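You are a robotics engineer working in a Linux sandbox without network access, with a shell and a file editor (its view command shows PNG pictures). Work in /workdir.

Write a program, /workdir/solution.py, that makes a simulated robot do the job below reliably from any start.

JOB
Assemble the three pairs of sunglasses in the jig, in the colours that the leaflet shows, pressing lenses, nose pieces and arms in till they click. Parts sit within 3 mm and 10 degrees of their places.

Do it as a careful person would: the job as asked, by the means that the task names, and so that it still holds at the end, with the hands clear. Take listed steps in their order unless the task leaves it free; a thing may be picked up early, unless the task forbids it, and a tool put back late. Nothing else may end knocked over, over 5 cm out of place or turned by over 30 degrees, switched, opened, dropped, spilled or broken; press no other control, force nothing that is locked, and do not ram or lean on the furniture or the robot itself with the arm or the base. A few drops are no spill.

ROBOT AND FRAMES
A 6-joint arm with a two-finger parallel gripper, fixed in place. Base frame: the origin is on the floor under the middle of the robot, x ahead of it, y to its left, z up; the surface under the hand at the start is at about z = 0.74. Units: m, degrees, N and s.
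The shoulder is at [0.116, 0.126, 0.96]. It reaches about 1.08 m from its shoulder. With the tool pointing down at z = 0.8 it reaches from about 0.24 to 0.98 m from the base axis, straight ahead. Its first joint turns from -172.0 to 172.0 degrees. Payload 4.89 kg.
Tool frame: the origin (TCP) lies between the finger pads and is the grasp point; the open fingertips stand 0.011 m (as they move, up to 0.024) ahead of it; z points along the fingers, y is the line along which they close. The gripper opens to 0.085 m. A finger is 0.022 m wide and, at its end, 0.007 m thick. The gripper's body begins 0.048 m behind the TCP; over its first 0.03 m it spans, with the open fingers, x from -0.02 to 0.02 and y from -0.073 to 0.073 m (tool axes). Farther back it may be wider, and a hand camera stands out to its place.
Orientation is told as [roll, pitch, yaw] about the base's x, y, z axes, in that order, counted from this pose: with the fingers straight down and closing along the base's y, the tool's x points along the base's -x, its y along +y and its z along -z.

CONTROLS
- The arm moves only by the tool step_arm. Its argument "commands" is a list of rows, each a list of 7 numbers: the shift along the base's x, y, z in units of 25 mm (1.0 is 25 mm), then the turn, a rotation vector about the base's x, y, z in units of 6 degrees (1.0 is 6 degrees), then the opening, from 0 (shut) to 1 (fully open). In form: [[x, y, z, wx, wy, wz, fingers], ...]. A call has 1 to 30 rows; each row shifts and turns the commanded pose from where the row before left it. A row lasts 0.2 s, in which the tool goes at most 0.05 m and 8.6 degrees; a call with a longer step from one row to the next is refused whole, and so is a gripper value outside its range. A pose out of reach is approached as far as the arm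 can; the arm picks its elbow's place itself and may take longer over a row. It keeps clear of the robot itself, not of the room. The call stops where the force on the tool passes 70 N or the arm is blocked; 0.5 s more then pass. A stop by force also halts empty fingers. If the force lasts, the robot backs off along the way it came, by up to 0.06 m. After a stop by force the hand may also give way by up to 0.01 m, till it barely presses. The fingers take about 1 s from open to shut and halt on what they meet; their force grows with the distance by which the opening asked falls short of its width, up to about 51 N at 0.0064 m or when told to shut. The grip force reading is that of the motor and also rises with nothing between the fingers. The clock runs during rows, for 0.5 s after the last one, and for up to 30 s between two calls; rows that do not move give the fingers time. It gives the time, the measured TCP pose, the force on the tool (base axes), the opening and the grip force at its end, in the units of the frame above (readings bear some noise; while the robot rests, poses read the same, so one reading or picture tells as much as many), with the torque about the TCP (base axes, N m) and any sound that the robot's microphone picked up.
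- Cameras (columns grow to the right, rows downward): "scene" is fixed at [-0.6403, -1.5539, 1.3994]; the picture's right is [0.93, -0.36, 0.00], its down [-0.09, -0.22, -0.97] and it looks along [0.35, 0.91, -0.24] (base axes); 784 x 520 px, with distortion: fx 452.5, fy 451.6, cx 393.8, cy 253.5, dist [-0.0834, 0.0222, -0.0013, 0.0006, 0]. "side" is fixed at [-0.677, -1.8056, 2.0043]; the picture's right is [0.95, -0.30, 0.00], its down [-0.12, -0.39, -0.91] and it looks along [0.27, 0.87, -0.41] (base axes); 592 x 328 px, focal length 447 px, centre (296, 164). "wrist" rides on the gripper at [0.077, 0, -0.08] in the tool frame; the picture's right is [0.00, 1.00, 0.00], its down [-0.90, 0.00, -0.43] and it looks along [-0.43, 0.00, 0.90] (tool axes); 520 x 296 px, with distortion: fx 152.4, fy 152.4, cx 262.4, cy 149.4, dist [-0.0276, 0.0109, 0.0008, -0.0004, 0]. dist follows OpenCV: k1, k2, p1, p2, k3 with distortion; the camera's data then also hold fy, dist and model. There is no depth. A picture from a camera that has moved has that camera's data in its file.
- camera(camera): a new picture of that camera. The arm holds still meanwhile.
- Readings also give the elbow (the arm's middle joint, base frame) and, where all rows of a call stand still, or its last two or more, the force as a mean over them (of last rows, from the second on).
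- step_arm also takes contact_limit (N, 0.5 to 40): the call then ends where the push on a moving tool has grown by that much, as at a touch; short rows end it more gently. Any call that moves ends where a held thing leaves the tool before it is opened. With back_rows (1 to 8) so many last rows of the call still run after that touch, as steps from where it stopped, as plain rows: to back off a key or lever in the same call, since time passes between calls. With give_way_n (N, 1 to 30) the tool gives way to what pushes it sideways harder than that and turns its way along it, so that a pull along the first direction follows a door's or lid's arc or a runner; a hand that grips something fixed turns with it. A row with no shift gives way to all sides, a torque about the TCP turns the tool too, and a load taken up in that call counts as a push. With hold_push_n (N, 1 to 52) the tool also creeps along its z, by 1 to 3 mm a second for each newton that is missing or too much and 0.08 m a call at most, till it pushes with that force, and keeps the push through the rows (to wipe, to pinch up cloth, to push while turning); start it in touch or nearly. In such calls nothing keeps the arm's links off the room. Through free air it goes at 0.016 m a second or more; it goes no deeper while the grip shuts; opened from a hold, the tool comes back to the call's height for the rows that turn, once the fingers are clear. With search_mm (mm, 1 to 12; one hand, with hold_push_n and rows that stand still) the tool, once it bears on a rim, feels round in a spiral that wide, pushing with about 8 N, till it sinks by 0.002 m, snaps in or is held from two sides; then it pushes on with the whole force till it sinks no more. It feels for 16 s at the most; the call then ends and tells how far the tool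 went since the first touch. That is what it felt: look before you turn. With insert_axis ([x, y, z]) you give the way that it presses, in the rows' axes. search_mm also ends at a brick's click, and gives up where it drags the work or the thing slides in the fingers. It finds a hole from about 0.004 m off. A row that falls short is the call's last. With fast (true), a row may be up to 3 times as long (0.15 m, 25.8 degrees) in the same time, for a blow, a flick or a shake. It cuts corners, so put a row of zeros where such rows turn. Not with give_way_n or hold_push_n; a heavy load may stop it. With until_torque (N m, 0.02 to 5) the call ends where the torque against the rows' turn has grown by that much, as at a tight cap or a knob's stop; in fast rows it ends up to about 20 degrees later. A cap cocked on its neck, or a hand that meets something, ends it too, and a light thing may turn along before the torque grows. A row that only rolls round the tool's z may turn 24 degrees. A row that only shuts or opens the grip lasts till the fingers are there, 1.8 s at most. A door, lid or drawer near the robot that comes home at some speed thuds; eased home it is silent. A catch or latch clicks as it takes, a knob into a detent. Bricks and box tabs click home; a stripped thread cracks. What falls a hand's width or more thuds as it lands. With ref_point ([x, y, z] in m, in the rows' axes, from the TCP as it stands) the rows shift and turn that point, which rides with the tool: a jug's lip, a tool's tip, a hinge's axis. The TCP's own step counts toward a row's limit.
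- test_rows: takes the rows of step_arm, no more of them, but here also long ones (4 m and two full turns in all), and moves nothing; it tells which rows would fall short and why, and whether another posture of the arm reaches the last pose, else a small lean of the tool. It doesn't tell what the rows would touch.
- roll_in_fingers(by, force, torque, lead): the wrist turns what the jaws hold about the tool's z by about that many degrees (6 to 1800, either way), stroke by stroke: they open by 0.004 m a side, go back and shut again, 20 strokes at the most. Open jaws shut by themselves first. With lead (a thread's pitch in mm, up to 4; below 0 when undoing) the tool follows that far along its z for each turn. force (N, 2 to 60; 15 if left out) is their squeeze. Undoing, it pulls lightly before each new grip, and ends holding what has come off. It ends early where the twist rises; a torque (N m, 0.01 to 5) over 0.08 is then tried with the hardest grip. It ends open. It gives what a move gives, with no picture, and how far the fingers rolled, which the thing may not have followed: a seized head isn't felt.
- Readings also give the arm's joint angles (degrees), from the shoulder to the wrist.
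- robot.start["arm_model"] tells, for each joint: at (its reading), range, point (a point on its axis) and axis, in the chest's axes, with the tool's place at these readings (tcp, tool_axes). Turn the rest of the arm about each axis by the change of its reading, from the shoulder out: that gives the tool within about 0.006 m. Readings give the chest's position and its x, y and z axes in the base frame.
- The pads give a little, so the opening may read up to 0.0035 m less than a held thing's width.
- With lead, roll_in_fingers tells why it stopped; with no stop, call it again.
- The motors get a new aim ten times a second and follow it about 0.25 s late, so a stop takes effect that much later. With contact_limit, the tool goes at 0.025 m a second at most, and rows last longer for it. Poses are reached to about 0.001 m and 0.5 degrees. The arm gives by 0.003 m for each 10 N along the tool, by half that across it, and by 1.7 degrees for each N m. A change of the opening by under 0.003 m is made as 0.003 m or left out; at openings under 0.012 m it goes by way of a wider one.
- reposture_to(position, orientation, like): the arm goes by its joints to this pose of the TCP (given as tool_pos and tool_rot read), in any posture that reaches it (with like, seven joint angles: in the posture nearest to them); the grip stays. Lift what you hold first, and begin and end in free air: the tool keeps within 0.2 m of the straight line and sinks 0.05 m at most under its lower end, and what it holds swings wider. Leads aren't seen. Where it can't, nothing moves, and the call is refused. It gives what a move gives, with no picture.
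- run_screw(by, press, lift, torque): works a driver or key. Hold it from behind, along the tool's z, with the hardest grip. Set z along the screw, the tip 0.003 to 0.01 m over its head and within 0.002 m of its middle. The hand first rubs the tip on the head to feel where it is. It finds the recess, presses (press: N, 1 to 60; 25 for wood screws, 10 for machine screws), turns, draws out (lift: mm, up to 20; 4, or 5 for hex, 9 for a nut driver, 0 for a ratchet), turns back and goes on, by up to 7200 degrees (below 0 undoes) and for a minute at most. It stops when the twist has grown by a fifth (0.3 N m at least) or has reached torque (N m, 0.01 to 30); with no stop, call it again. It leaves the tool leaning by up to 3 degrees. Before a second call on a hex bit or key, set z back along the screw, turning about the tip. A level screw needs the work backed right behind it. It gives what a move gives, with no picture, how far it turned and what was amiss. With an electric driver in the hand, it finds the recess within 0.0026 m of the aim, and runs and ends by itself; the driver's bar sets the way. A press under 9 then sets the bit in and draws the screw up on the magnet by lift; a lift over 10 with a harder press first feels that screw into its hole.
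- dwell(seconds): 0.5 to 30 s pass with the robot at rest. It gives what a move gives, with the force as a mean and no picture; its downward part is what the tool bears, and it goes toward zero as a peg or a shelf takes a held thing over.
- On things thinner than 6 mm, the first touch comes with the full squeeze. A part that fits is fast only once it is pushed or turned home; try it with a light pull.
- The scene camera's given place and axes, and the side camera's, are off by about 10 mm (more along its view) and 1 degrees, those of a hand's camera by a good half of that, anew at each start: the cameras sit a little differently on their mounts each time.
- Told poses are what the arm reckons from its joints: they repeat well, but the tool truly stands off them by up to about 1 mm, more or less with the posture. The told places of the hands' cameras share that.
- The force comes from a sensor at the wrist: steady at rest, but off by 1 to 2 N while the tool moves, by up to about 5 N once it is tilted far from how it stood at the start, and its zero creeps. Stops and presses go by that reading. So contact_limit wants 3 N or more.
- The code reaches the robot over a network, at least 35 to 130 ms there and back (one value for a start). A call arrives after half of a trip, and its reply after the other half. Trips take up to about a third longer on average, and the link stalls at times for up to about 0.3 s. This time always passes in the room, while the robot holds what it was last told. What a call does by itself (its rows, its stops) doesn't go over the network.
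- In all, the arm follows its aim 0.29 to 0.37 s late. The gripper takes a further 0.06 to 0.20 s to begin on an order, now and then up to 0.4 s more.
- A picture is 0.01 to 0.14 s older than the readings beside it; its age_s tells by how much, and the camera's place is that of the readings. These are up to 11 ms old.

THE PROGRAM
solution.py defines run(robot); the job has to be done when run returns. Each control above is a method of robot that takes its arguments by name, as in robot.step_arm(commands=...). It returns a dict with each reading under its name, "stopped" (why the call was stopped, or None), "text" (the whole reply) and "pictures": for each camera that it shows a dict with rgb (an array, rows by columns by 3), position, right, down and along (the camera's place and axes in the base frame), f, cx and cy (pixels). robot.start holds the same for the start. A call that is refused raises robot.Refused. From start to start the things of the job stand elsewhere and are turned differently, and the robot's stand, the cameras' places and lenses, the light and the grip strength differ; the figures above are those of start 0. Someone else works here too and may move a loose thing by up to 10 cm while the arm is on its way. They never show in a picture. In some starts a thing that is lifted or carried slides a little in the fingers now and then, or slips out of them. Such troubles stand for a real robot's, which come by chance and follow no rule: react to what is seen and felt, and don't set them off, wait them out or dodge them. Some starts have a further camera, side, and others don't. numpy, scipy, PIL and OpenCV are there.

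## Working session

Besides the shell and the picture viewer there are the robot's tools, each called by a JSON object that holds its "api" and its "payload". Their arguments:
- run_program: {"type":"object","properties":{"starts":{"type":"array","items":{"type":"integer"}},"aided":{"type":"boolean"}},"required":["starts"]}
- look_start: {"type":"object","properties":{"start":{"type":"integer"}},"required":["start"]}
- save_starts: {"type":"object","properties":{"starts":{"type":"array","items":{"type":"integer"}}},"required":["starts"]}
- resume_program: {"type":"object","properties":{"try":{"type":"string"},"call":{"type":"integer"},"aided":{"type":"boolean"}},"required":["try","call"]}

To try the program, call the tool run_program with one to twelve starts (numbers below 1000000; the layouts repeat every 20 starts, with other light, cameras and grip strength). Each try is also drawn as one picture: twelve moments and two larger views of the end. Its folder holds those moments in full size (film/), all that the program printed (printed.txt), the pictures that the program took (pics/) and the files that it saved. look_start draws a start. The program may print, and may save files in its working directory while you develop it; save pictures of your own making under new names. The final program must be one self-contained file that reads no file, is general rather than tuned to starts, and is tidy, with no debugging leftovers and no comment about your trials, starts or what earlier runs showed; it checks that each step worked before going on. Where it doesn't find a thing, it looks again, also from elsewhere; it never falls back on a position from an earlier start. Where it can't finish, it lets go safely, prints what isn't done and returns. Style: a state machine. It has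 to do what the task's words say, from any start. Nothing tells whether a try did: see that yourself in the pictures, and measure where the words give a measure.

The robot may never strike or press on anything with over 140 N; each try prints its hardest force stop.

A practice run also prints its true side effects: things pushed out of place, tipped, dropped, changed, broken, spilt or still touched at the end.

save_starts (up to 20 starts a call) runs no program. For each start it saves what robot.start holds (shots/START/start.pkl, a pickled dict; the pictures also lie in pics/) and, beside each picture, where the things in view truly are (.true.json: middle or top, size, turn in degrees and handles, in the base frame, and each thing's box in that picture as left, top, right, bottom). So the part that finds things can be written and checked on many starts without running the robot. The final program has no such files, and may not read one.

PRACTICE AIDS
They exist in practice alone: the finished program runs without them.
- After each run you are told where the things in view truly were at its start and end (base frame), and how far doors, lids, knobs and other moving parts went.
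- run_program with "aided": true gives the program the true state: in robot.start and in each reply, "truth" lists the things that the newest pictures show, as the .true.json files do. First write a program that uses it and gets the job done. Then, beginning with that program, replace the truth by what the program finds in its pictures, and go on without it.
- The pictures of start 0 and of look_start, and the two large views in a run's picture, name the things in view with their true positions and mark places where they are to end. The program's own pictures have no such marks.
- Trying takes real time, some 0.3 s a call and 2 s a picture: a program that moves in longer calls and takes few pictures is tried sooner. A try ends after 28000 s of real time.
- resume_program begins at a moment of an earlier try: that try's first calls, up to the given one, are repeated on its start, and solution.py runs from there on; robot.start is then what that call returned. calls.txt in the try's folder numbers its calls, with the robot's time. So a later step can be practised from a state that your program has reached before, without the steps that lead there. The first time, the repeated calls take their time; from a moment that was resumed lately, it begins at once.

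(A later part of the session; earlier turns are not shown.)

View /workdir/v/a.png

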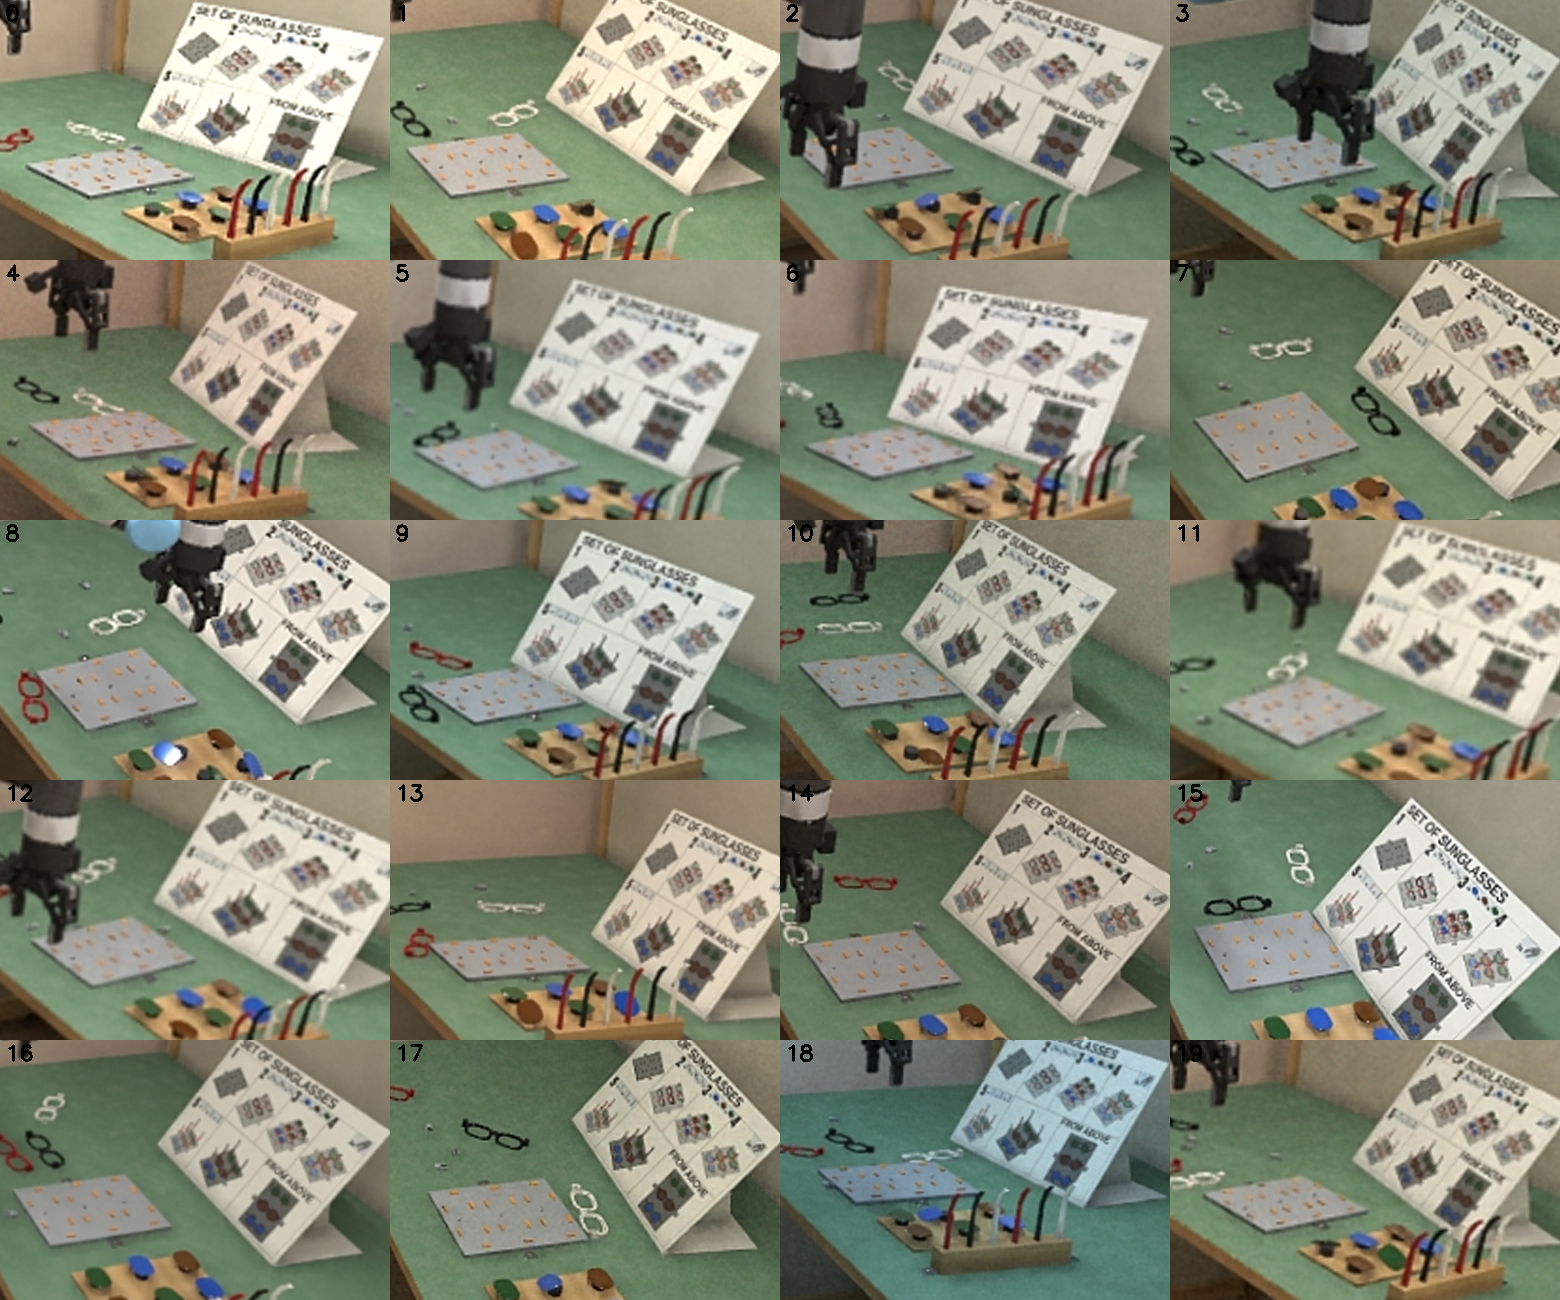

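```bash
cd /workdir && mkdir -p dev && cat > dev/xlib.py <<'E'
import numpy as np, pickle, os, time
from scipy.spatial.transform import Rotation as Rot
R0=np.diag([-1.,1,-1])
def rpy(r=0,p=0,y=0): return Rot.from_euler('xyz',[r,p,y],degrees=True).as_matrix()@R0
class X:
    def __init__(s,robot):
        s.r=robot; s.last=robot.start; s.g=min(1,robot.start['opening']/0.085); s.shots=[]
    @property
    def p(s): return np.array(s.last['tool_pos'],float)
    @property
    def R(s): return rpy(*s.last['tool_rot'])
    def step(s,rows,show=False,**k):
        s.last=s.r.step_arm(commands=[[float(v) for v in r] for r in rows],**k)
        if show or s.last['stopped']: s.show()
        return s.last
    def show(s,tag=''):
        l=s.last
        ex=[t for t in l['text'].split('\n') if t.split(':')[0] not in ('t','tool_pos','tool_rot','force','moment','opening','finger_force','joint angles','elbow','chest position','chest axes')]
        print(tag,l['t'],l['tool_pos'],l['tool_rot'],'F',l['force'],'M',l['moment'],'o',l['opening'],l['finger_force'],l['stopped'],ex)
    def go(s,p,R=None,g=None,v=0.04,w=8,tail=0,**k):
        if g is not None: s.g=g/0.085
        R=s.R if R is None else R
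        d=np.array(p)-s.p; rv=Rot.from_matrix(R@s.R.T).as_rotvec(degrees=True)
        n=max(1,int(np.ceil(max(np.linalg.norm(d)/v,np.linalg.norm(rv)/w))))
        row=[*(d/n/0.025),*(rv/n/6),s.g]
        rows=[row]*n+[[0]*6+[s.g]]*tail
        while rows:
            s.step(rows[:30],**k); rows=rows[30:]
            if s.last['stopped']: break
        return s.last
    def grip(s,g,n=1):
        s.g=g/0.085; return s.step([[0]*6+[s.g]]*n)
    def shot(s,tag=''):
        r=s.r.camera(camera='wrist')
        if 'tool_pos' in r: s.last=r
        s.shots.append(dict(tag=tag,pic=r['pictures']['wrist'],p=s.p,R=s.R,opening=s.last['opening'],truth=r.get('truth')))
        return r
    def save(s): pickle.dump(s.shots,open('shots.pkl','wb'))
    def view(s,target,dist,yaw=0,pitch=0,tag='',off=0):
        """camera looks at target from dist; off = angle (deg) of target above optical axis"""
        R=rpy(0,pitch,yaw)
        a=np.radians(25.4-off)
        cam=np.array(target)-R@np.array([-np.sin(a),0,np.cos(a)])*dist
        p=cam-R@np.array([0.0755,0,-0.0793])
        s.go(p,R,tail=1); s.shot(tag)
E
cat dev/xlib.py - > solution.py <<'E'
def run(robot):
    x=X(robot)
    print(os.getcwd(), dir(robot))
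    x.go([0.65,-0.1,0.95]); print(x.last.keys(), x.last['text'], x.last['pictures'].keys())
    r=x.shot('over'); print(r.keys(), r['text'])
    # leaflet
    x.go([0.90,-0.13,0.92],rpy(0,-30,0),tail=1); x.show(); x.shot('leaf')
    for y in (-0.22,-0.12,-0.02):
        x.go([0.92,y,0.82],rpy(0,-30,0),tail=1); x.show(); x.shot('leaf')
    for y in (-0.02,-0.12,-0.22):
        x.go([0.96,y,0.91],rpy(0,-30,0),tail=1); x.show(); x.shot('leaf')
    x.go([0.7,-0.1,0.9],rpy(),tail=1); x.shot('jig')
    for xx in (0.66,0.74,0.82):
        x.go([xx,-0.11,0.785],rpy(),tail=1); x.show(); x.shot('jig')
    x.go([0.66,-0.11,0.79],rpy(0,-25,0),tail=1); x.shot('jig')
    x.go([0.57,0.097,0.78],rpy(),tail=1); x.shot('frame')
    x.go([0.68,0.114,0.78],rpy(0,0,-65),tail=1); x.shot('frame')
    x.go([0.67,0.09,0.785],rpy(0,-25,-65),tail=1); x.shot('frame')
    x.go([0.90,0.084,0.78],rpy(0,0,9),tail=1); x.shot('frame')
    x.go([0.88,0.084,0.785],rpy(0,-25,9),tail=1); x.shot('frame')
    x.go([0.68,0.33,0.785],rpy(0,0,0),tail=1)
    x.go([0.68,0.33,0.765],rpy(0,0,0),tail=1); x.shot('nose')
    x.go([0.68,0.33,0.77],rpy(0,-25,0),tail=1); x.shot('nose')
    x.go([0.68,0.33,0.82],rpy(0,0,0),tail=1)
    x.go([0.68,-0.35,0.82],rpy(0,0,0),tail=1)
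    x.go([0.68,-0.35,0.79],rpy(0,0,0),tail=1); x.shot('lens')
    x.go([0.66,-0.35,0.80],rpy(0,-30,0),tail=1); x.shot('lens')
    x.go([0.68,-0.35,0.85],rpy(0,0,-90),tail=1); x.shot('arm')
    x.go([0.68,-0.43,0.85],rpy(0,-45,-90),tail=1); x.shot('arm')
    x.go([0.68,-0.43,0.95],rpy(0,0,0),tail=1); x.shot('arm')
    x.go([0.70,-0.51,0.92],rpy(0,0,0),tail=1); x.shot('arm')
    x.go([0.50,-0.51,0.95],rpy(0,0,0),tail=1); x.shot('arm')
    x.go([0.55,-0.51,0.84],rpy(0,-55,0),tail=1); x.shot('arm')
    x.go([0.50,-0.51,0.95],rpy(0,0,0),tail=1); x.show()
    x.save()
E
```

```text
(no output)
```

{"api": "run_program", "payload": {"starts": [0], "aided": true}}

```text
start 0: the program ran to its end; ended at 66 s after 60 calls; force stops 0; side effects: none; picture: runs/003_start0/film.png
truly, at the start (base frame, m): black frame middle [0.517, 0.097, 0.747], turned -91.0 degrees; red frame middle [0.656, 0.114, 0.747], turned 25.0 degrees; white frame middle [0.851, 0.084, 0.747], turned 99.0 degrees; green lens middle [0.647, -0.308, 0.749], turned -90.0 degrees; green lens middle [0.702, -0.392, 0.763], turned -93.0 degrees; brown lens middle [0.616, -0.396, 0.763], turned -97.0 degrees; brown lens middle [0.785, -0.322, 0.763], turned -90.0 degrees; blue lens middle [0.708, -0.315, 0.763], turned -98.0 degrees; blue lens middle [0.789, -0.388, 0.763], turned -88.0 degrees; nose piece middle [0.629, 0.316, 0.745], turned 172.0 degrees; nose piece middle [0.61, 0.367, 0.745], turned -48.0 degrees; nose piece middle [0.862, -0.021, 0.745], turned 60.0 degrees; black arm middle [0.76, -0.511, 0.814], turned 0.0 degrees; black arm middle [0.64, -0.511, 0.814], turned 0.0 degrees; red arm middle [0.6, -0.511, 0.814], turned 0.0 degrees; red arm middle [0.72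, -0.511, 0.814], turned 0.0 degrees
truly, at the end (base frame, m): black frame middle [0.517, 0.097, 0.747], turned -91.0 degrees; red frame middle [0.656, 0.114, 0.747], turned 25.0 degrees; white frame middle [0.851, 0.084, 0.747], turned 99.0 degrees; green lens middle [0.647, -0.308, 0.749], turned -90.0 degrees; green lens middle [0.702, -0.392, 0.763], turned -93.0 degrees; brown lens middle [0.616, -0.396, 0.763], turned -97.0 degrees; brown lens middle [0.785, -0.322, 0.763], turned -90.0 degrees; blue lens middle [0.708, -0.315, 0.763], turned -98.0 degrees; blue lens middle [0.789, -0.388, 0.763], turned -88.0 degrees; nose piece middle [0.862, -0.021, 0.745], turned 60.0 degrees; black arm middle [0.76, -0.511, 0.814], turned 0.0 degrees; black arm middle [0.64, -0.511, 0.814], turned 0.0 degrees; red arm middle [0.6, -0.511, 0.814], turned 0.0 degrees; red arm middle [0.72, -0.511, 0.814], turned 0.0 degrees; white arm middle [0.68, -0.511, 0.814], turned 0.0 degrees; white arm middle [0.8, -0.511, 0.814], turned 0.0 degrees
joint angles', 'elbow', "joints allow a turn about the tool's z of", 'chest position', 'chest axes', 'truth', 'pictures']) t: 1.7
tool_pos: [0.6502, -0.1, 0.95]
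tool_rot: [0.0, 0.2, 0.0]
force: [-0.4, 0.0, -0.2]
moment: [0.01, -0.06, 0.0]
opening: 0.0851
finger_force: 0.1
joint angles: [-22.5, 18.1, 0.0, 97.9, 115.9, 90.0, -22.5]
elbow: [0.184, -0.0439, 1.3639]
joints allow a turn about the tool's z of: [190.0, -150.0]
chest position: [0.0, 0.0, 0.9599]
chest axes: [[1.0, 0.0, 0.0], [0.0, 1.0, 0.0], [0.0, 0.0, 1.0]] dict_keys([])
dict_keys(['stopped', 'text', 'taken', 'truth', 'pictures']) taken
 4.1 [0.8998, -0.1303, 0.92] [0.1, -30.2, -0.1] F [-1.8, 2.5, 0.6] M [-0.31, -0.2, -0.2] o 0.0851 0.1 None ["joints allow a turn about the tool's z of: [190.0, -150.0]"]
 5.8 [0.9196, -0.2202, 0.8193] [-0.2, -29.8, 0.1] F [-1.0, 2.1, 0.8] M [-0.27, -0.09, -0.17] o 0.0851 0.0 None ["joints allow a turn about the tool's z of: [190.0, -150.0]"]
 7.3 [0.9204, -0.1194, 0.8203] [0.1, -30.1, 0.0] F [-0.9, 2.1, 0.9] M [-0.27, -0.08, -0.17] o 0.0851 0.1 None ["joints allow a turn about the tool's z of: [190.0, -150.0]"]
 8.9 [0.9204, -0.0202, 0.8207] [0.2, -30.1, -0.1] F [-0.7, 1.8, 0.8] M [-0.22, -0.05, -0.15] o 0.0851 0.1 None ["joints allow a turn about the tool's z of: [180.0, -160.0]"]
 10.5 [0.9597, -0.02, 0.9102] [-0.4, -29.8, 0.2] F [-1.7, 2.1, 0.2] M [-0.27, -0.22, -0.18] o 0.0851 0.1 None ["joints allow a turn about the tool's z of: [180.0, -160.0]"]
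 12.0 [0.9598, -0.1202, 0.9098] [0.2, -30.1, -0.1] F [-0.9, 2.8, 0.3] M [-0.32, -0.11, -0.23] o 0.0851 0.1 None ["joints allow a turn about the tool's z of: [190.0, -160.0]"]
 13.6 [0.9602, -0.2204, 0.9099] [0.2, -30.1, -0.1] F [-1.2, 2.1, 0.6] M [-0.27, -0.11, -0.18] o 0.0851 0.1 None ["joints allow a turn about the tool's z of: [190.0, -150.0]"]
 17.9 [0.6599, -0.1102, 0.7851] [-0.1, 0.2, -0.1] F [-0.1, 0.3, 0.9] M [-0.02, -0.02, 0.0] o 0.0851 0.0 None ["joints allow a turn about the tool's z of: [190.0, -150.0]"]
 19.4 [0.7401, -0.11, 0.7852] [0.4, 0.0, 0.4] F [-0.1, -0.4, 0.0] M [0.05, -0.01, 0.0] o 0.0851 0.1 None ["joints allow a turn about the tool's z of: [190.0, -150.0]"]
 20.8 [0.8192, -0.1097, 0.7851] [-0.1, 0.2, -0.1] F [-0.3, 0.0, 0.6] M [-0.01, -0.05, 0.01] o 0.0851 0.0 None ["joints allow a turn about the tool's z of: [190.0, -150.0]"]
 66.0 [0.4997, -0.5097, 0.9503] [0.1, 0.0, 0.1] F [0.3, -0.1, 0.3] M [0.04, 0.04, -0.01] o 0.0851 0.0 None ["joints allow a turn about the tool's z of: [230.0, -110.0]"]
```

```bash
cd /workdir && ls runs/003_start0 runs/003_start0/pics | head -30; head -c 1500 runs/003_start0/printed.txt; head -20 runs/003_start0/calls.txt; cat > dev/mont.py <<'E'
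import sys,pickle,cv2,numpy as np
def mont(ims,cols,out,sc=1):
    ims=[cv2.resize(i,None,fx=sc,fy=sc,interpolation=cv2.INTER_CUBIC) for i in ims]
    while len(ims)%cols: ims.append(ims[0]*0)
    cv2.imwrite(out,np.vstack([np.hstack(ims[k:k+cols]) for k in range(0,len(ims),cols)]))
if __name__=='__main__':
    S=pickle.load(open(sys.argv[1]+'/shots.pkl','rb'))
    idx=eval(sys.argv[2]); ims=[]
    for i in idx:
        im=S[i]['pic']['rgb'][...,::-1].copy(); cv2.putText(im,f"{i} {S[i]['tag']}",(3,12),0,0.4,(255,0,255),1); ims.append(im)
    mont(ims,int(sys.argv[3]),sys.argv[5] if len(sys.argv)>5 else 'v/a.png',float(sys.argv[4]))
E
python3 dev/mont.py runs/003_start0 "range(2,8)" 2 1.7
```

```text
runs/003_start0:
calls.txt
film
film.png
pics
printed.txt
shots.pkl
solution.py

runs/003_start0/pics:
000_scene.json
000_scene.png
000_side.json
000_side.png
000_wrist.json
000_wrist.png
002_wrist.json
002_wrist.png
004_wrist.json
004_wrist.png
007_wrist.json
007_wrist.png
009_wrist.json
009_wrist.png
011_wrist.json
011_wrist.png
013_wrist.json
013_wrist.png
016_wrist.json
016_wrist.png
/workdir/runs/003_start0 ['Refused', '__class__', '__copy__', '__deepcopy__', '__delattr__', '__dict__', '__dir__', '__doc__', '__eq__', '__firstlineno__', '__format__', '__ge__', '__getattr__', '__getattribute__', '__getstate__', '__gt__', '__hash__', '__init__', '__init_subclass__', '__le__', '__lt__', '__module__', '__ne__', '__new__', '__reduce__', '__reduce_ex__', '__repr__', '__setattr__', '__sizeof__', '__static_attributes__', '__str__', '__subclasshook__', '__weakref__', '_answer', '_n', 'start']
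dict_keys(['stopped', 'text', 't', 'tool_pos', 'tool_rot', 'force', 'moment', 'opening', 'finger_force', 'joint angles', 'elbow', "joints allow a turn about the tool's z of", 'chest position', 'chest axes', 'truth', 'pictures']) t: 1.7
tool_pos: [0.6502, -0.1, 0.95]
tool_rot: [0.0, 0.2, 0.0]
force: [-0.4, 0.0, -0.2]
moment: [0.01, -0.06, 0.0]
opening: 0.0851
finger_force: 0.1
joint angles: [-22.5, 18.1, 0.0, 97.9, 115.9, 90.0, -22.5]
elbow: [0.184, -0.0439, 1.3639]
joints allow a turn about the tool's z of: [190.0, -150.0]
chest position: [0.0, 0.0, 0.9599]
chest axes: [[1.0, 0.0, 0.0], [0.0, 1.0, 0.0], [0.0, 0.0, 1.0]] dict_keys([])
dict_keys(['stopped', 'text', 'taken', 'truth', 'pictures']) taken
 4.1 [0.8998, -0.1303, 0.92] [0.1, -30.2, -0.1] F [-1.8, 2.5, 0.6] M [-0.31, -0.2, -0.2] o 0.0851 0.1 None ["joints allow a turn about the tool's z of: [190.0, -150.0]"]
 5.8 [0.9196, -0.2202, 0.8193] [-0.2, -29.8, 0.1] F [-1.0, 2.1, 0.8] M [-0.27, -0.09, -0.17] o 0.0851 0.0 None 1 1.7 s step_arm
2 1.8 s camera
3 4.1 s step_arm
4 4.1 s camera
5 5.8 s step_arm
6 5.8 s camera
7 7.3 s step_arm
8 7.4 s camera
9 8.9 s step_arm
10 8.9 s camera
11 10.5 s step_arm
12 10.5 s camera
13 12.0 s step_arm
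14 12.1 s camera
15 13.6 s step_arm
16 13.6 s camera
17 16.1 s step_arm
18 16.2 s camera
19 17.9 s step_arm
20 17.9 s camera
```

View /workdir/v/a.png

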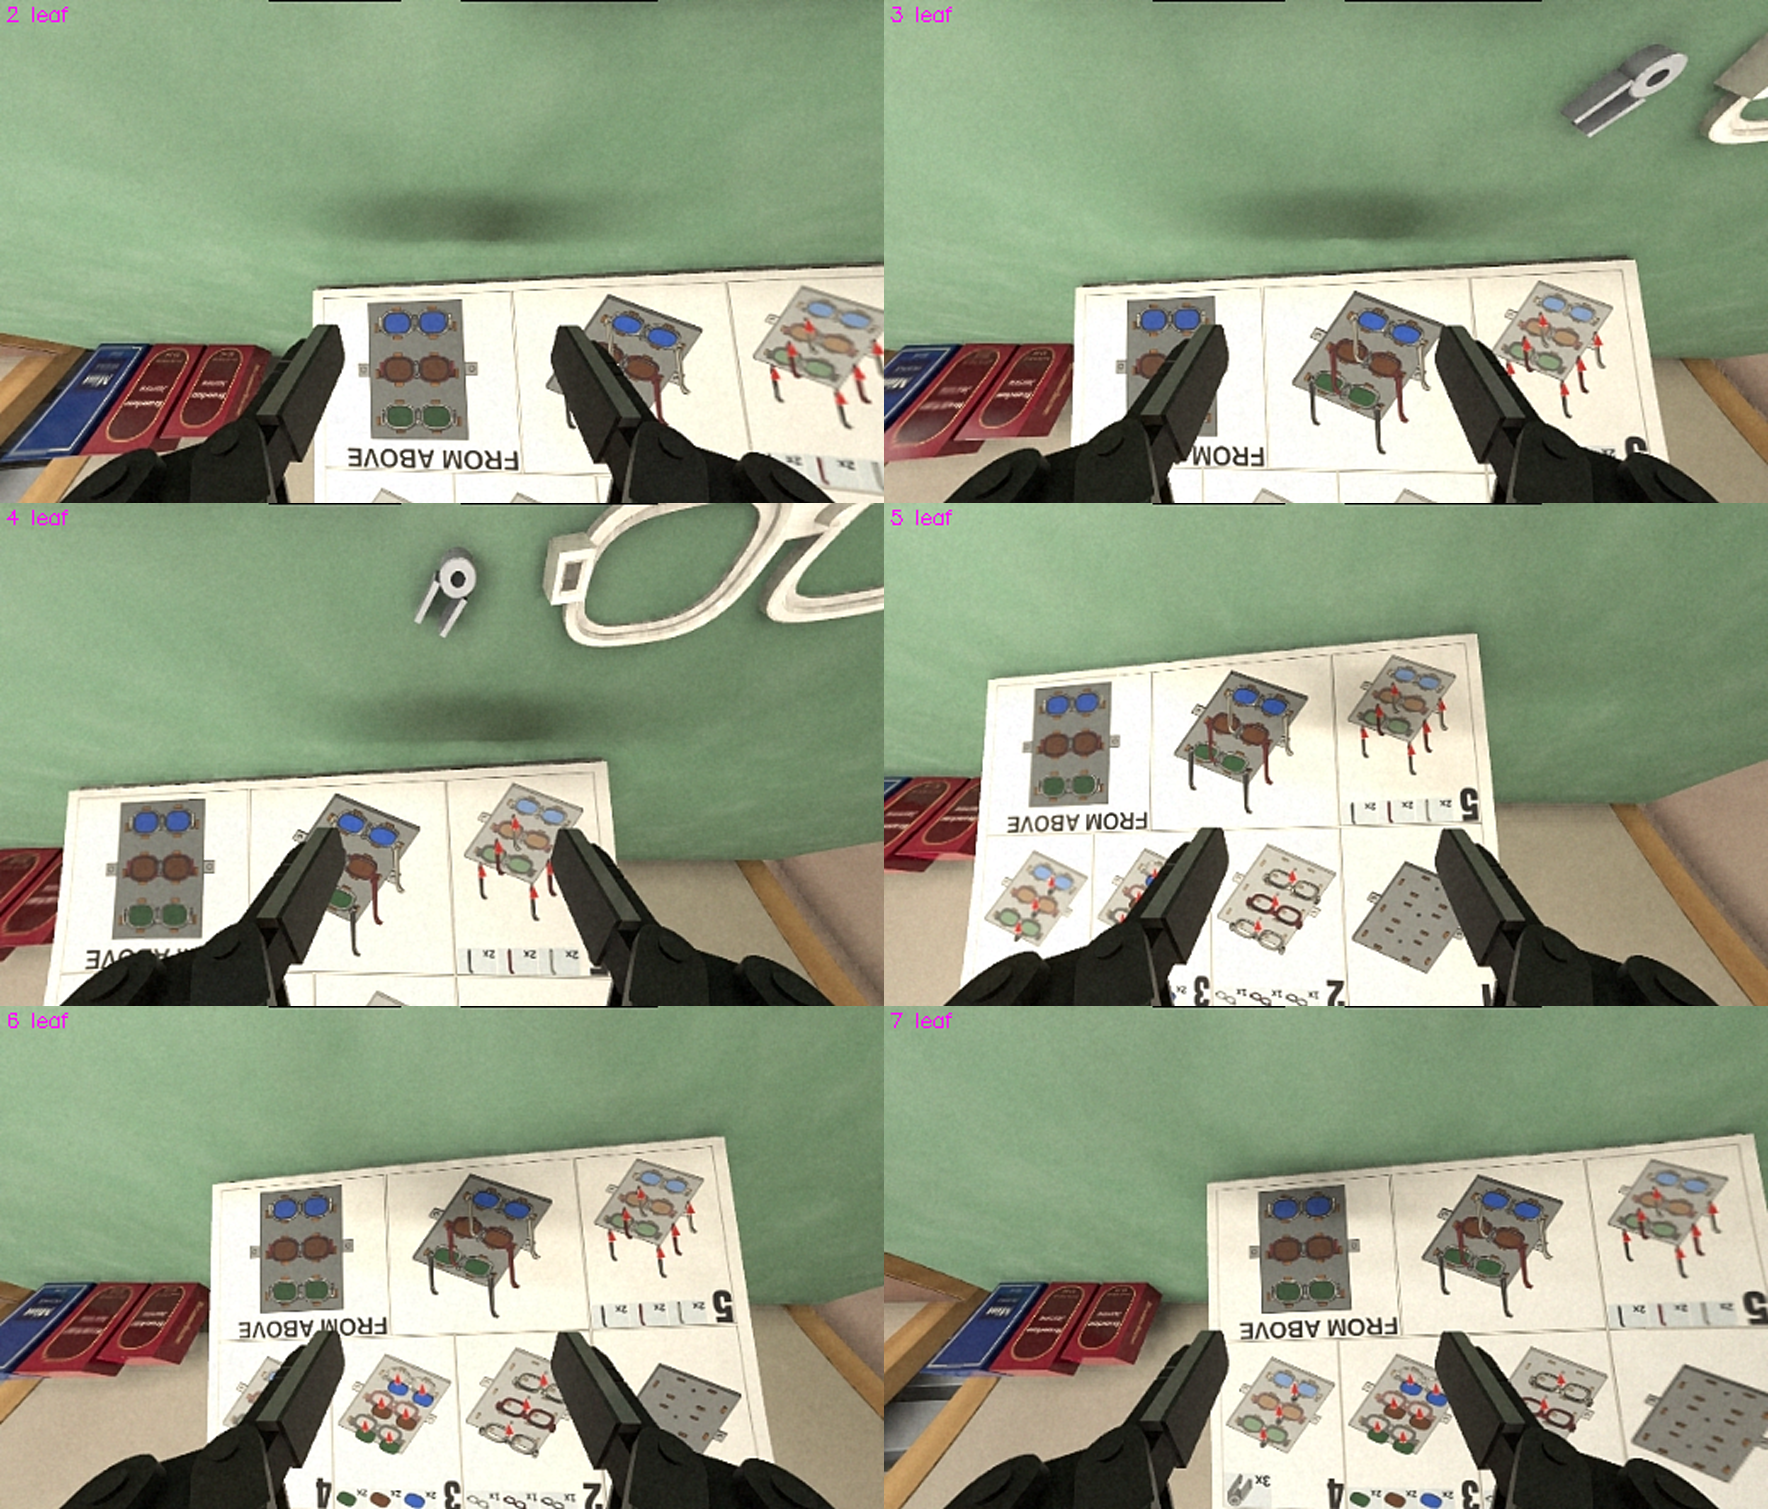

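```bash
cd /workdir && python3 dev/mont.py runs/003_start0 "[9,10,12,13,14,15,16,17]" 2 1.7; python3 dev/mont.py runs/003_start0 "[18,19,20,21,23,24,25,27]" 2 1.7 v/b.png
```

```text
(no output)
```

View /workdir/v/a.png

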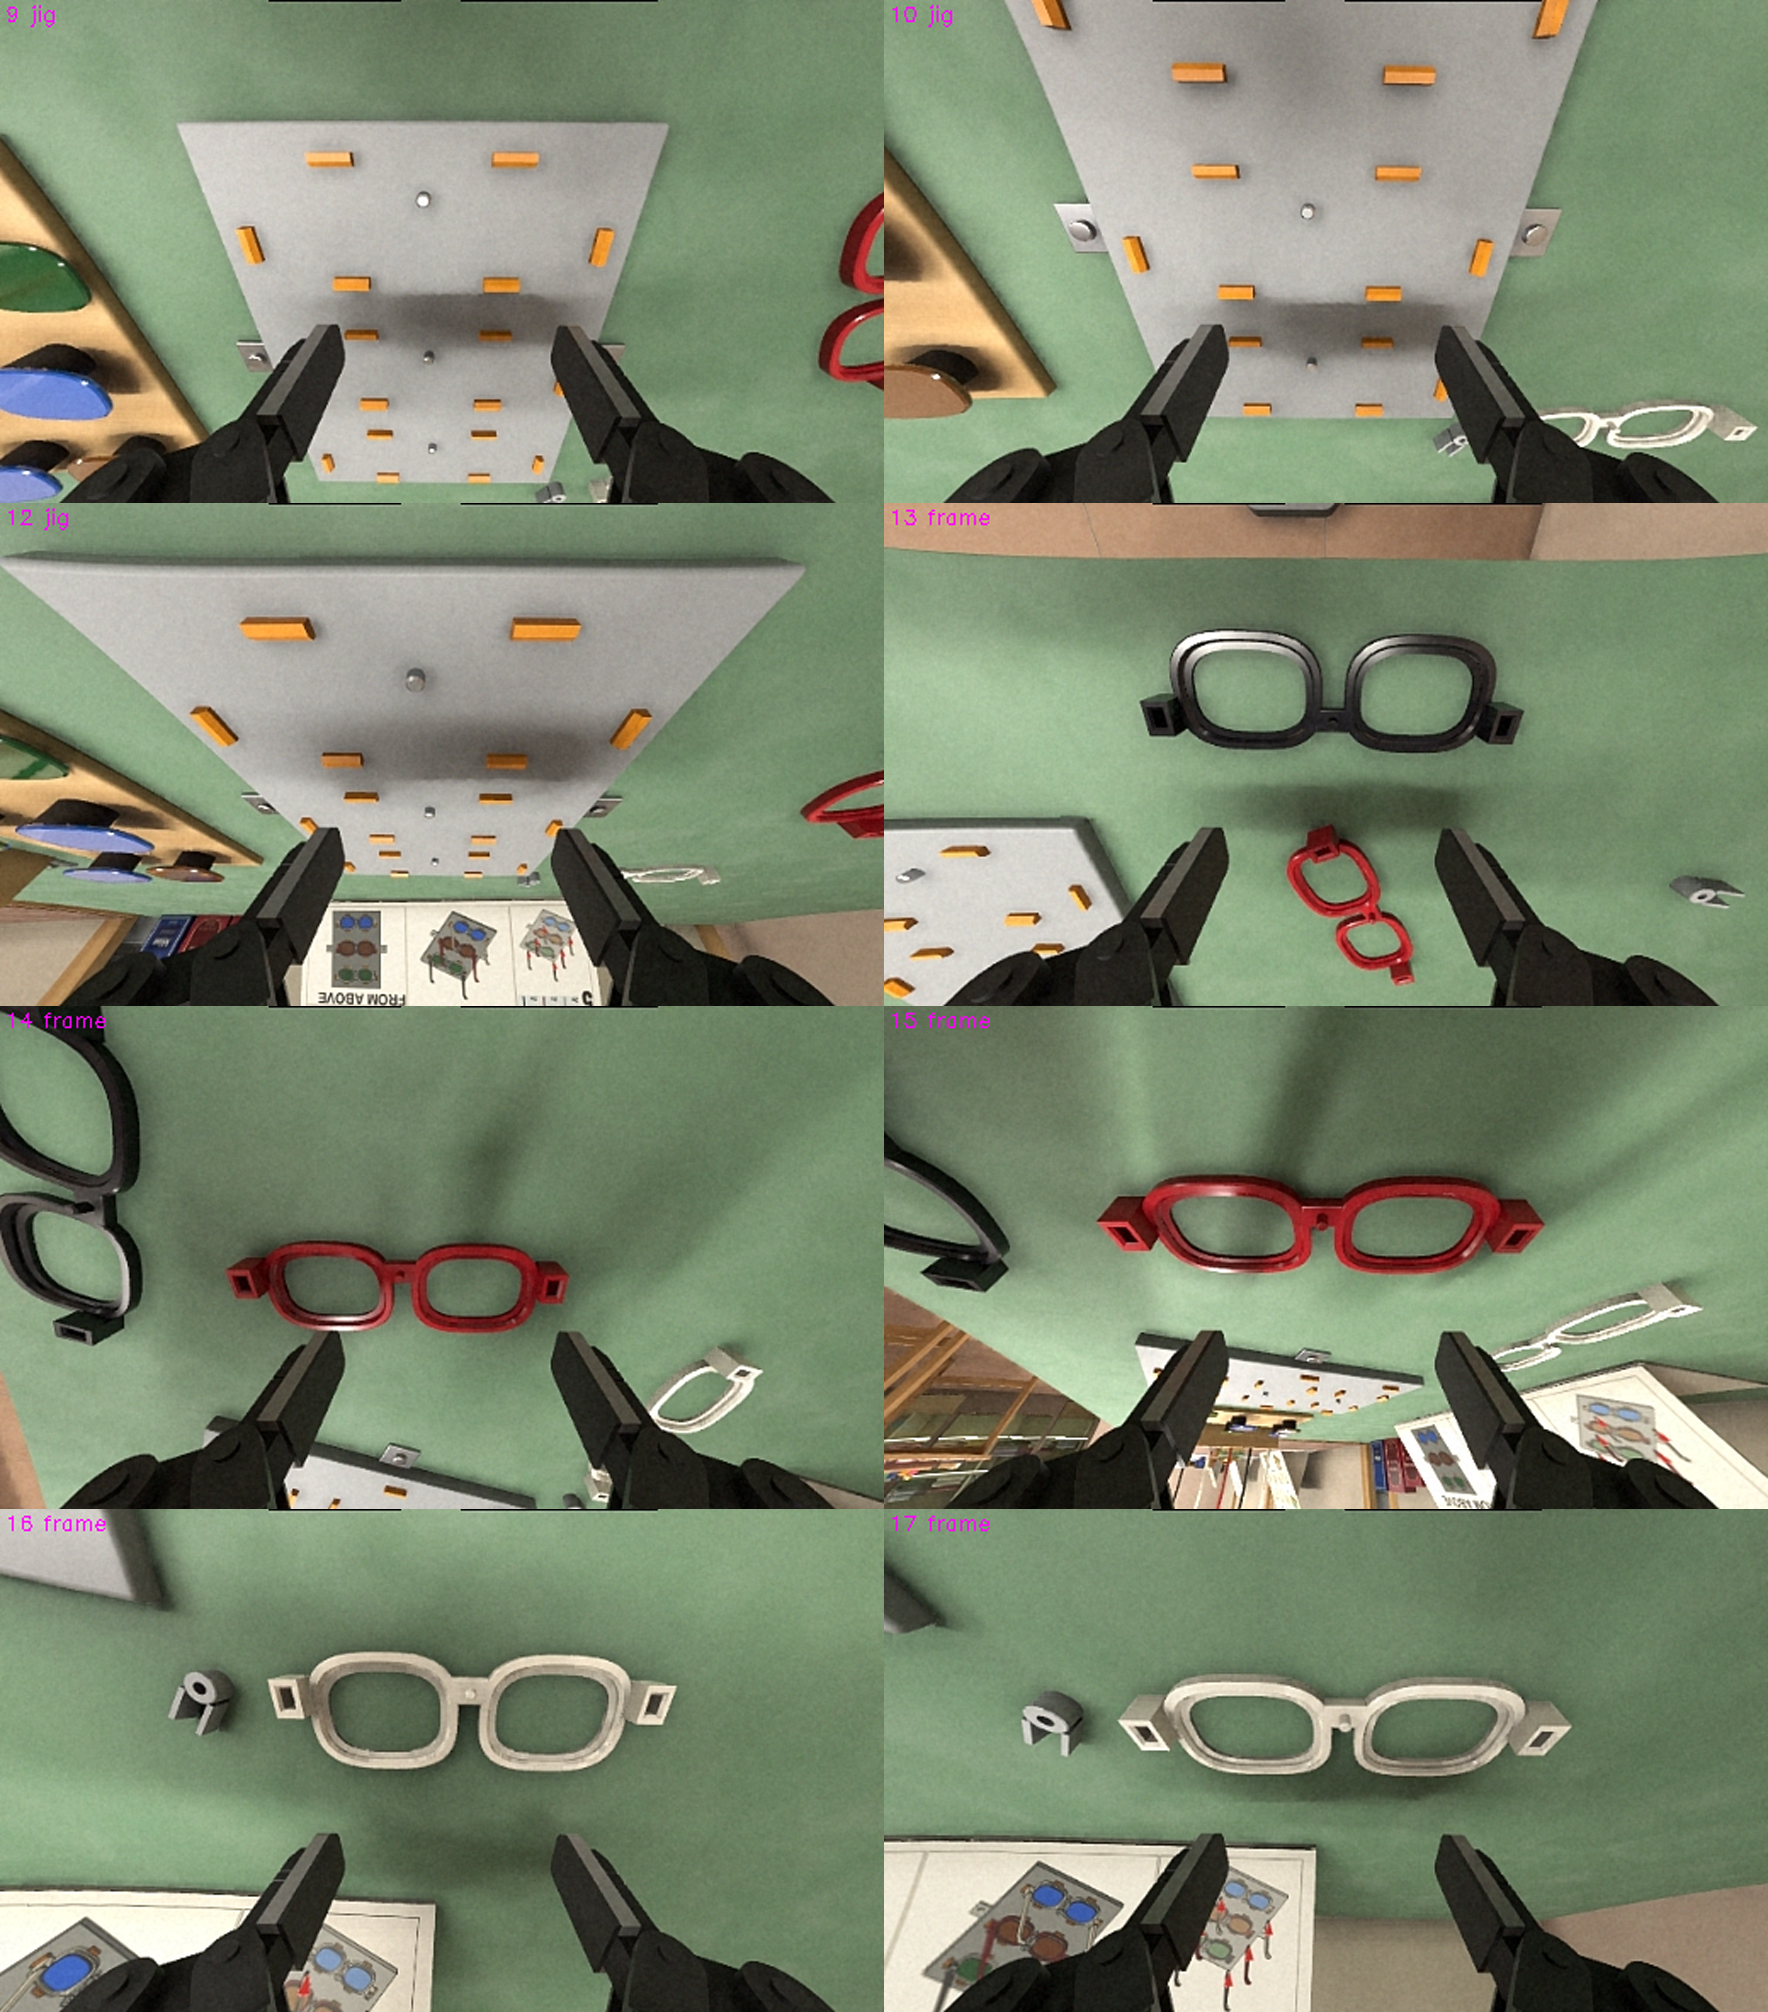

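View /workdir/v/b.png

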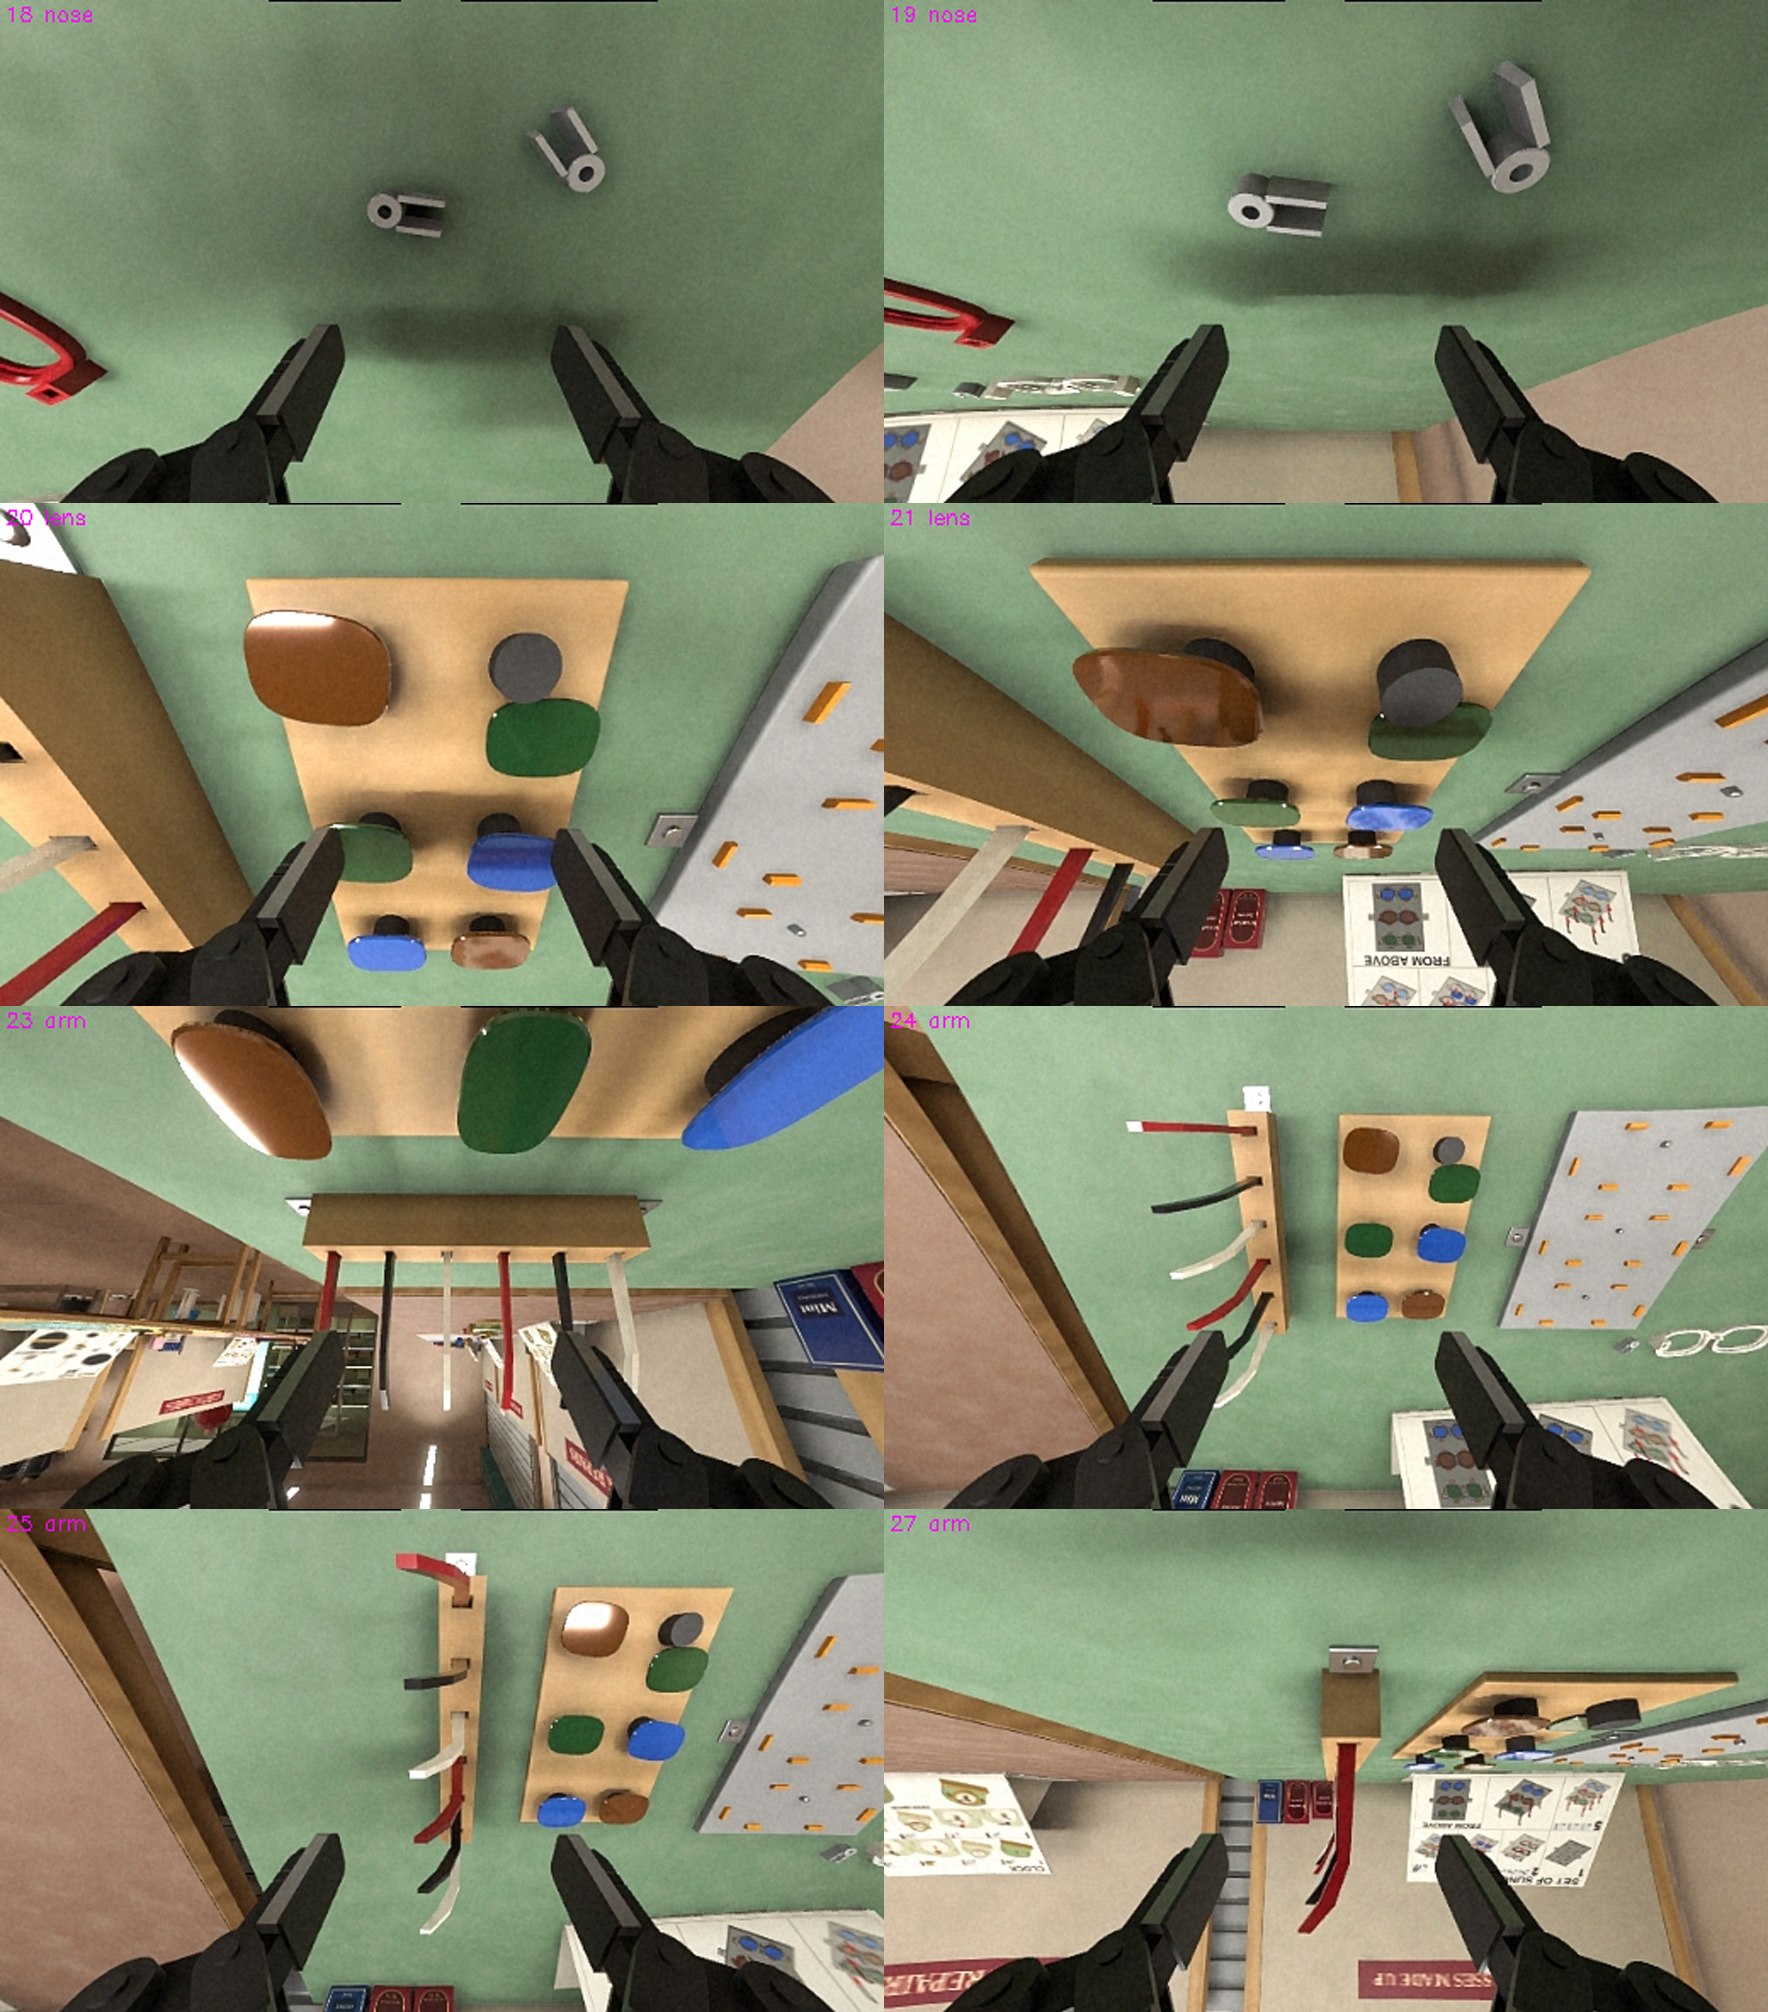

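```bash
cd /workdir && cat dev/xlib.py - > solution.py <<'E'
def run(robot):
    x=X(robot)
    T=robot.start['truth']
    if isinstance(T,dict): print(T.keys()); T=T['things']
    a=np.array(min([t['centre'] for t in T if 'arm' in t['name']]))
    J=np.array([a[0]+0.1,a[1]+0.411,0.75])
    x.go([x.p[0],x.p[1],1.0]); x.go([J[0],J[1],0.95],tail=1); x.shot('over')
    for yaw,pitch,d,off in [(0,0,0.20,20),(0,0,0.14,15),(0,-25,0.16,0),(0,25,0.18,0),(-45,0,0.14,15),(-90,0,0.13,20),(-90,-25,0.15,0),(-90,25,0.16,0),(-135,0,0.14,15),(-178,0,0.14,15),(-90,0,0.2,20),(45,0,0.14,15),(90,0,0.13,20),(90,-25,0.15,0),(90,25,0.16,0),(130,0,0.14,15)]:
        x.view(J,d,yaw,pitch,'jig',off)
    x.go([J[0]-0.04,J[1],0.80],rpy(),tail=1)
    for g in (0.085,0.06,0.045,0.036,0.02,0.012,0.004,0.0):
        x.grip(g,3); x.show(); x.shot('fing')
    for i in range(4):
        r=x.shot('same'); p=r['pictures']['wrist']; print(p['position'],p['right'],p['along'],p['age_s'])
        x.grip(0,1); x.show()
    for i in range(6):
        x.step([[0.0002/0.025,0,0,0,0,0,0]],show=True)
    for i in range(6):
        x.step([[0,-0.0002/0.025,0,0,0,0,0]],show=True)
    for i in range(6):
        x.step([[0,0,0,0,0,0.2/6,0]],show=True)
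    for g in (0,0.012,0.02,0.038,0.05,0.085):
        x.go([J[0]-0.08,J[1]+(0.03 if g<0.04 else 0),0.785],rpy(),g=g,tail=4); x.show('above')
        x.go([J[0]-0.08,J[1]+(0.03 if g<0.04 else 0),0.757],rpy(),v=0.001,contact_limit=4); x.show('touch')
        x.step([[0]*6+[x.g]]*3,show=True)
        for i in range(2): x.step([[0,0,-0.002/0.025,0,0,0,x.g]]+[[0]*6+[x.g]]*2,show=True)
        x.go([*x.p[:2],0.785],rpy())
    x.save()
E
```

```text
(no output)
```

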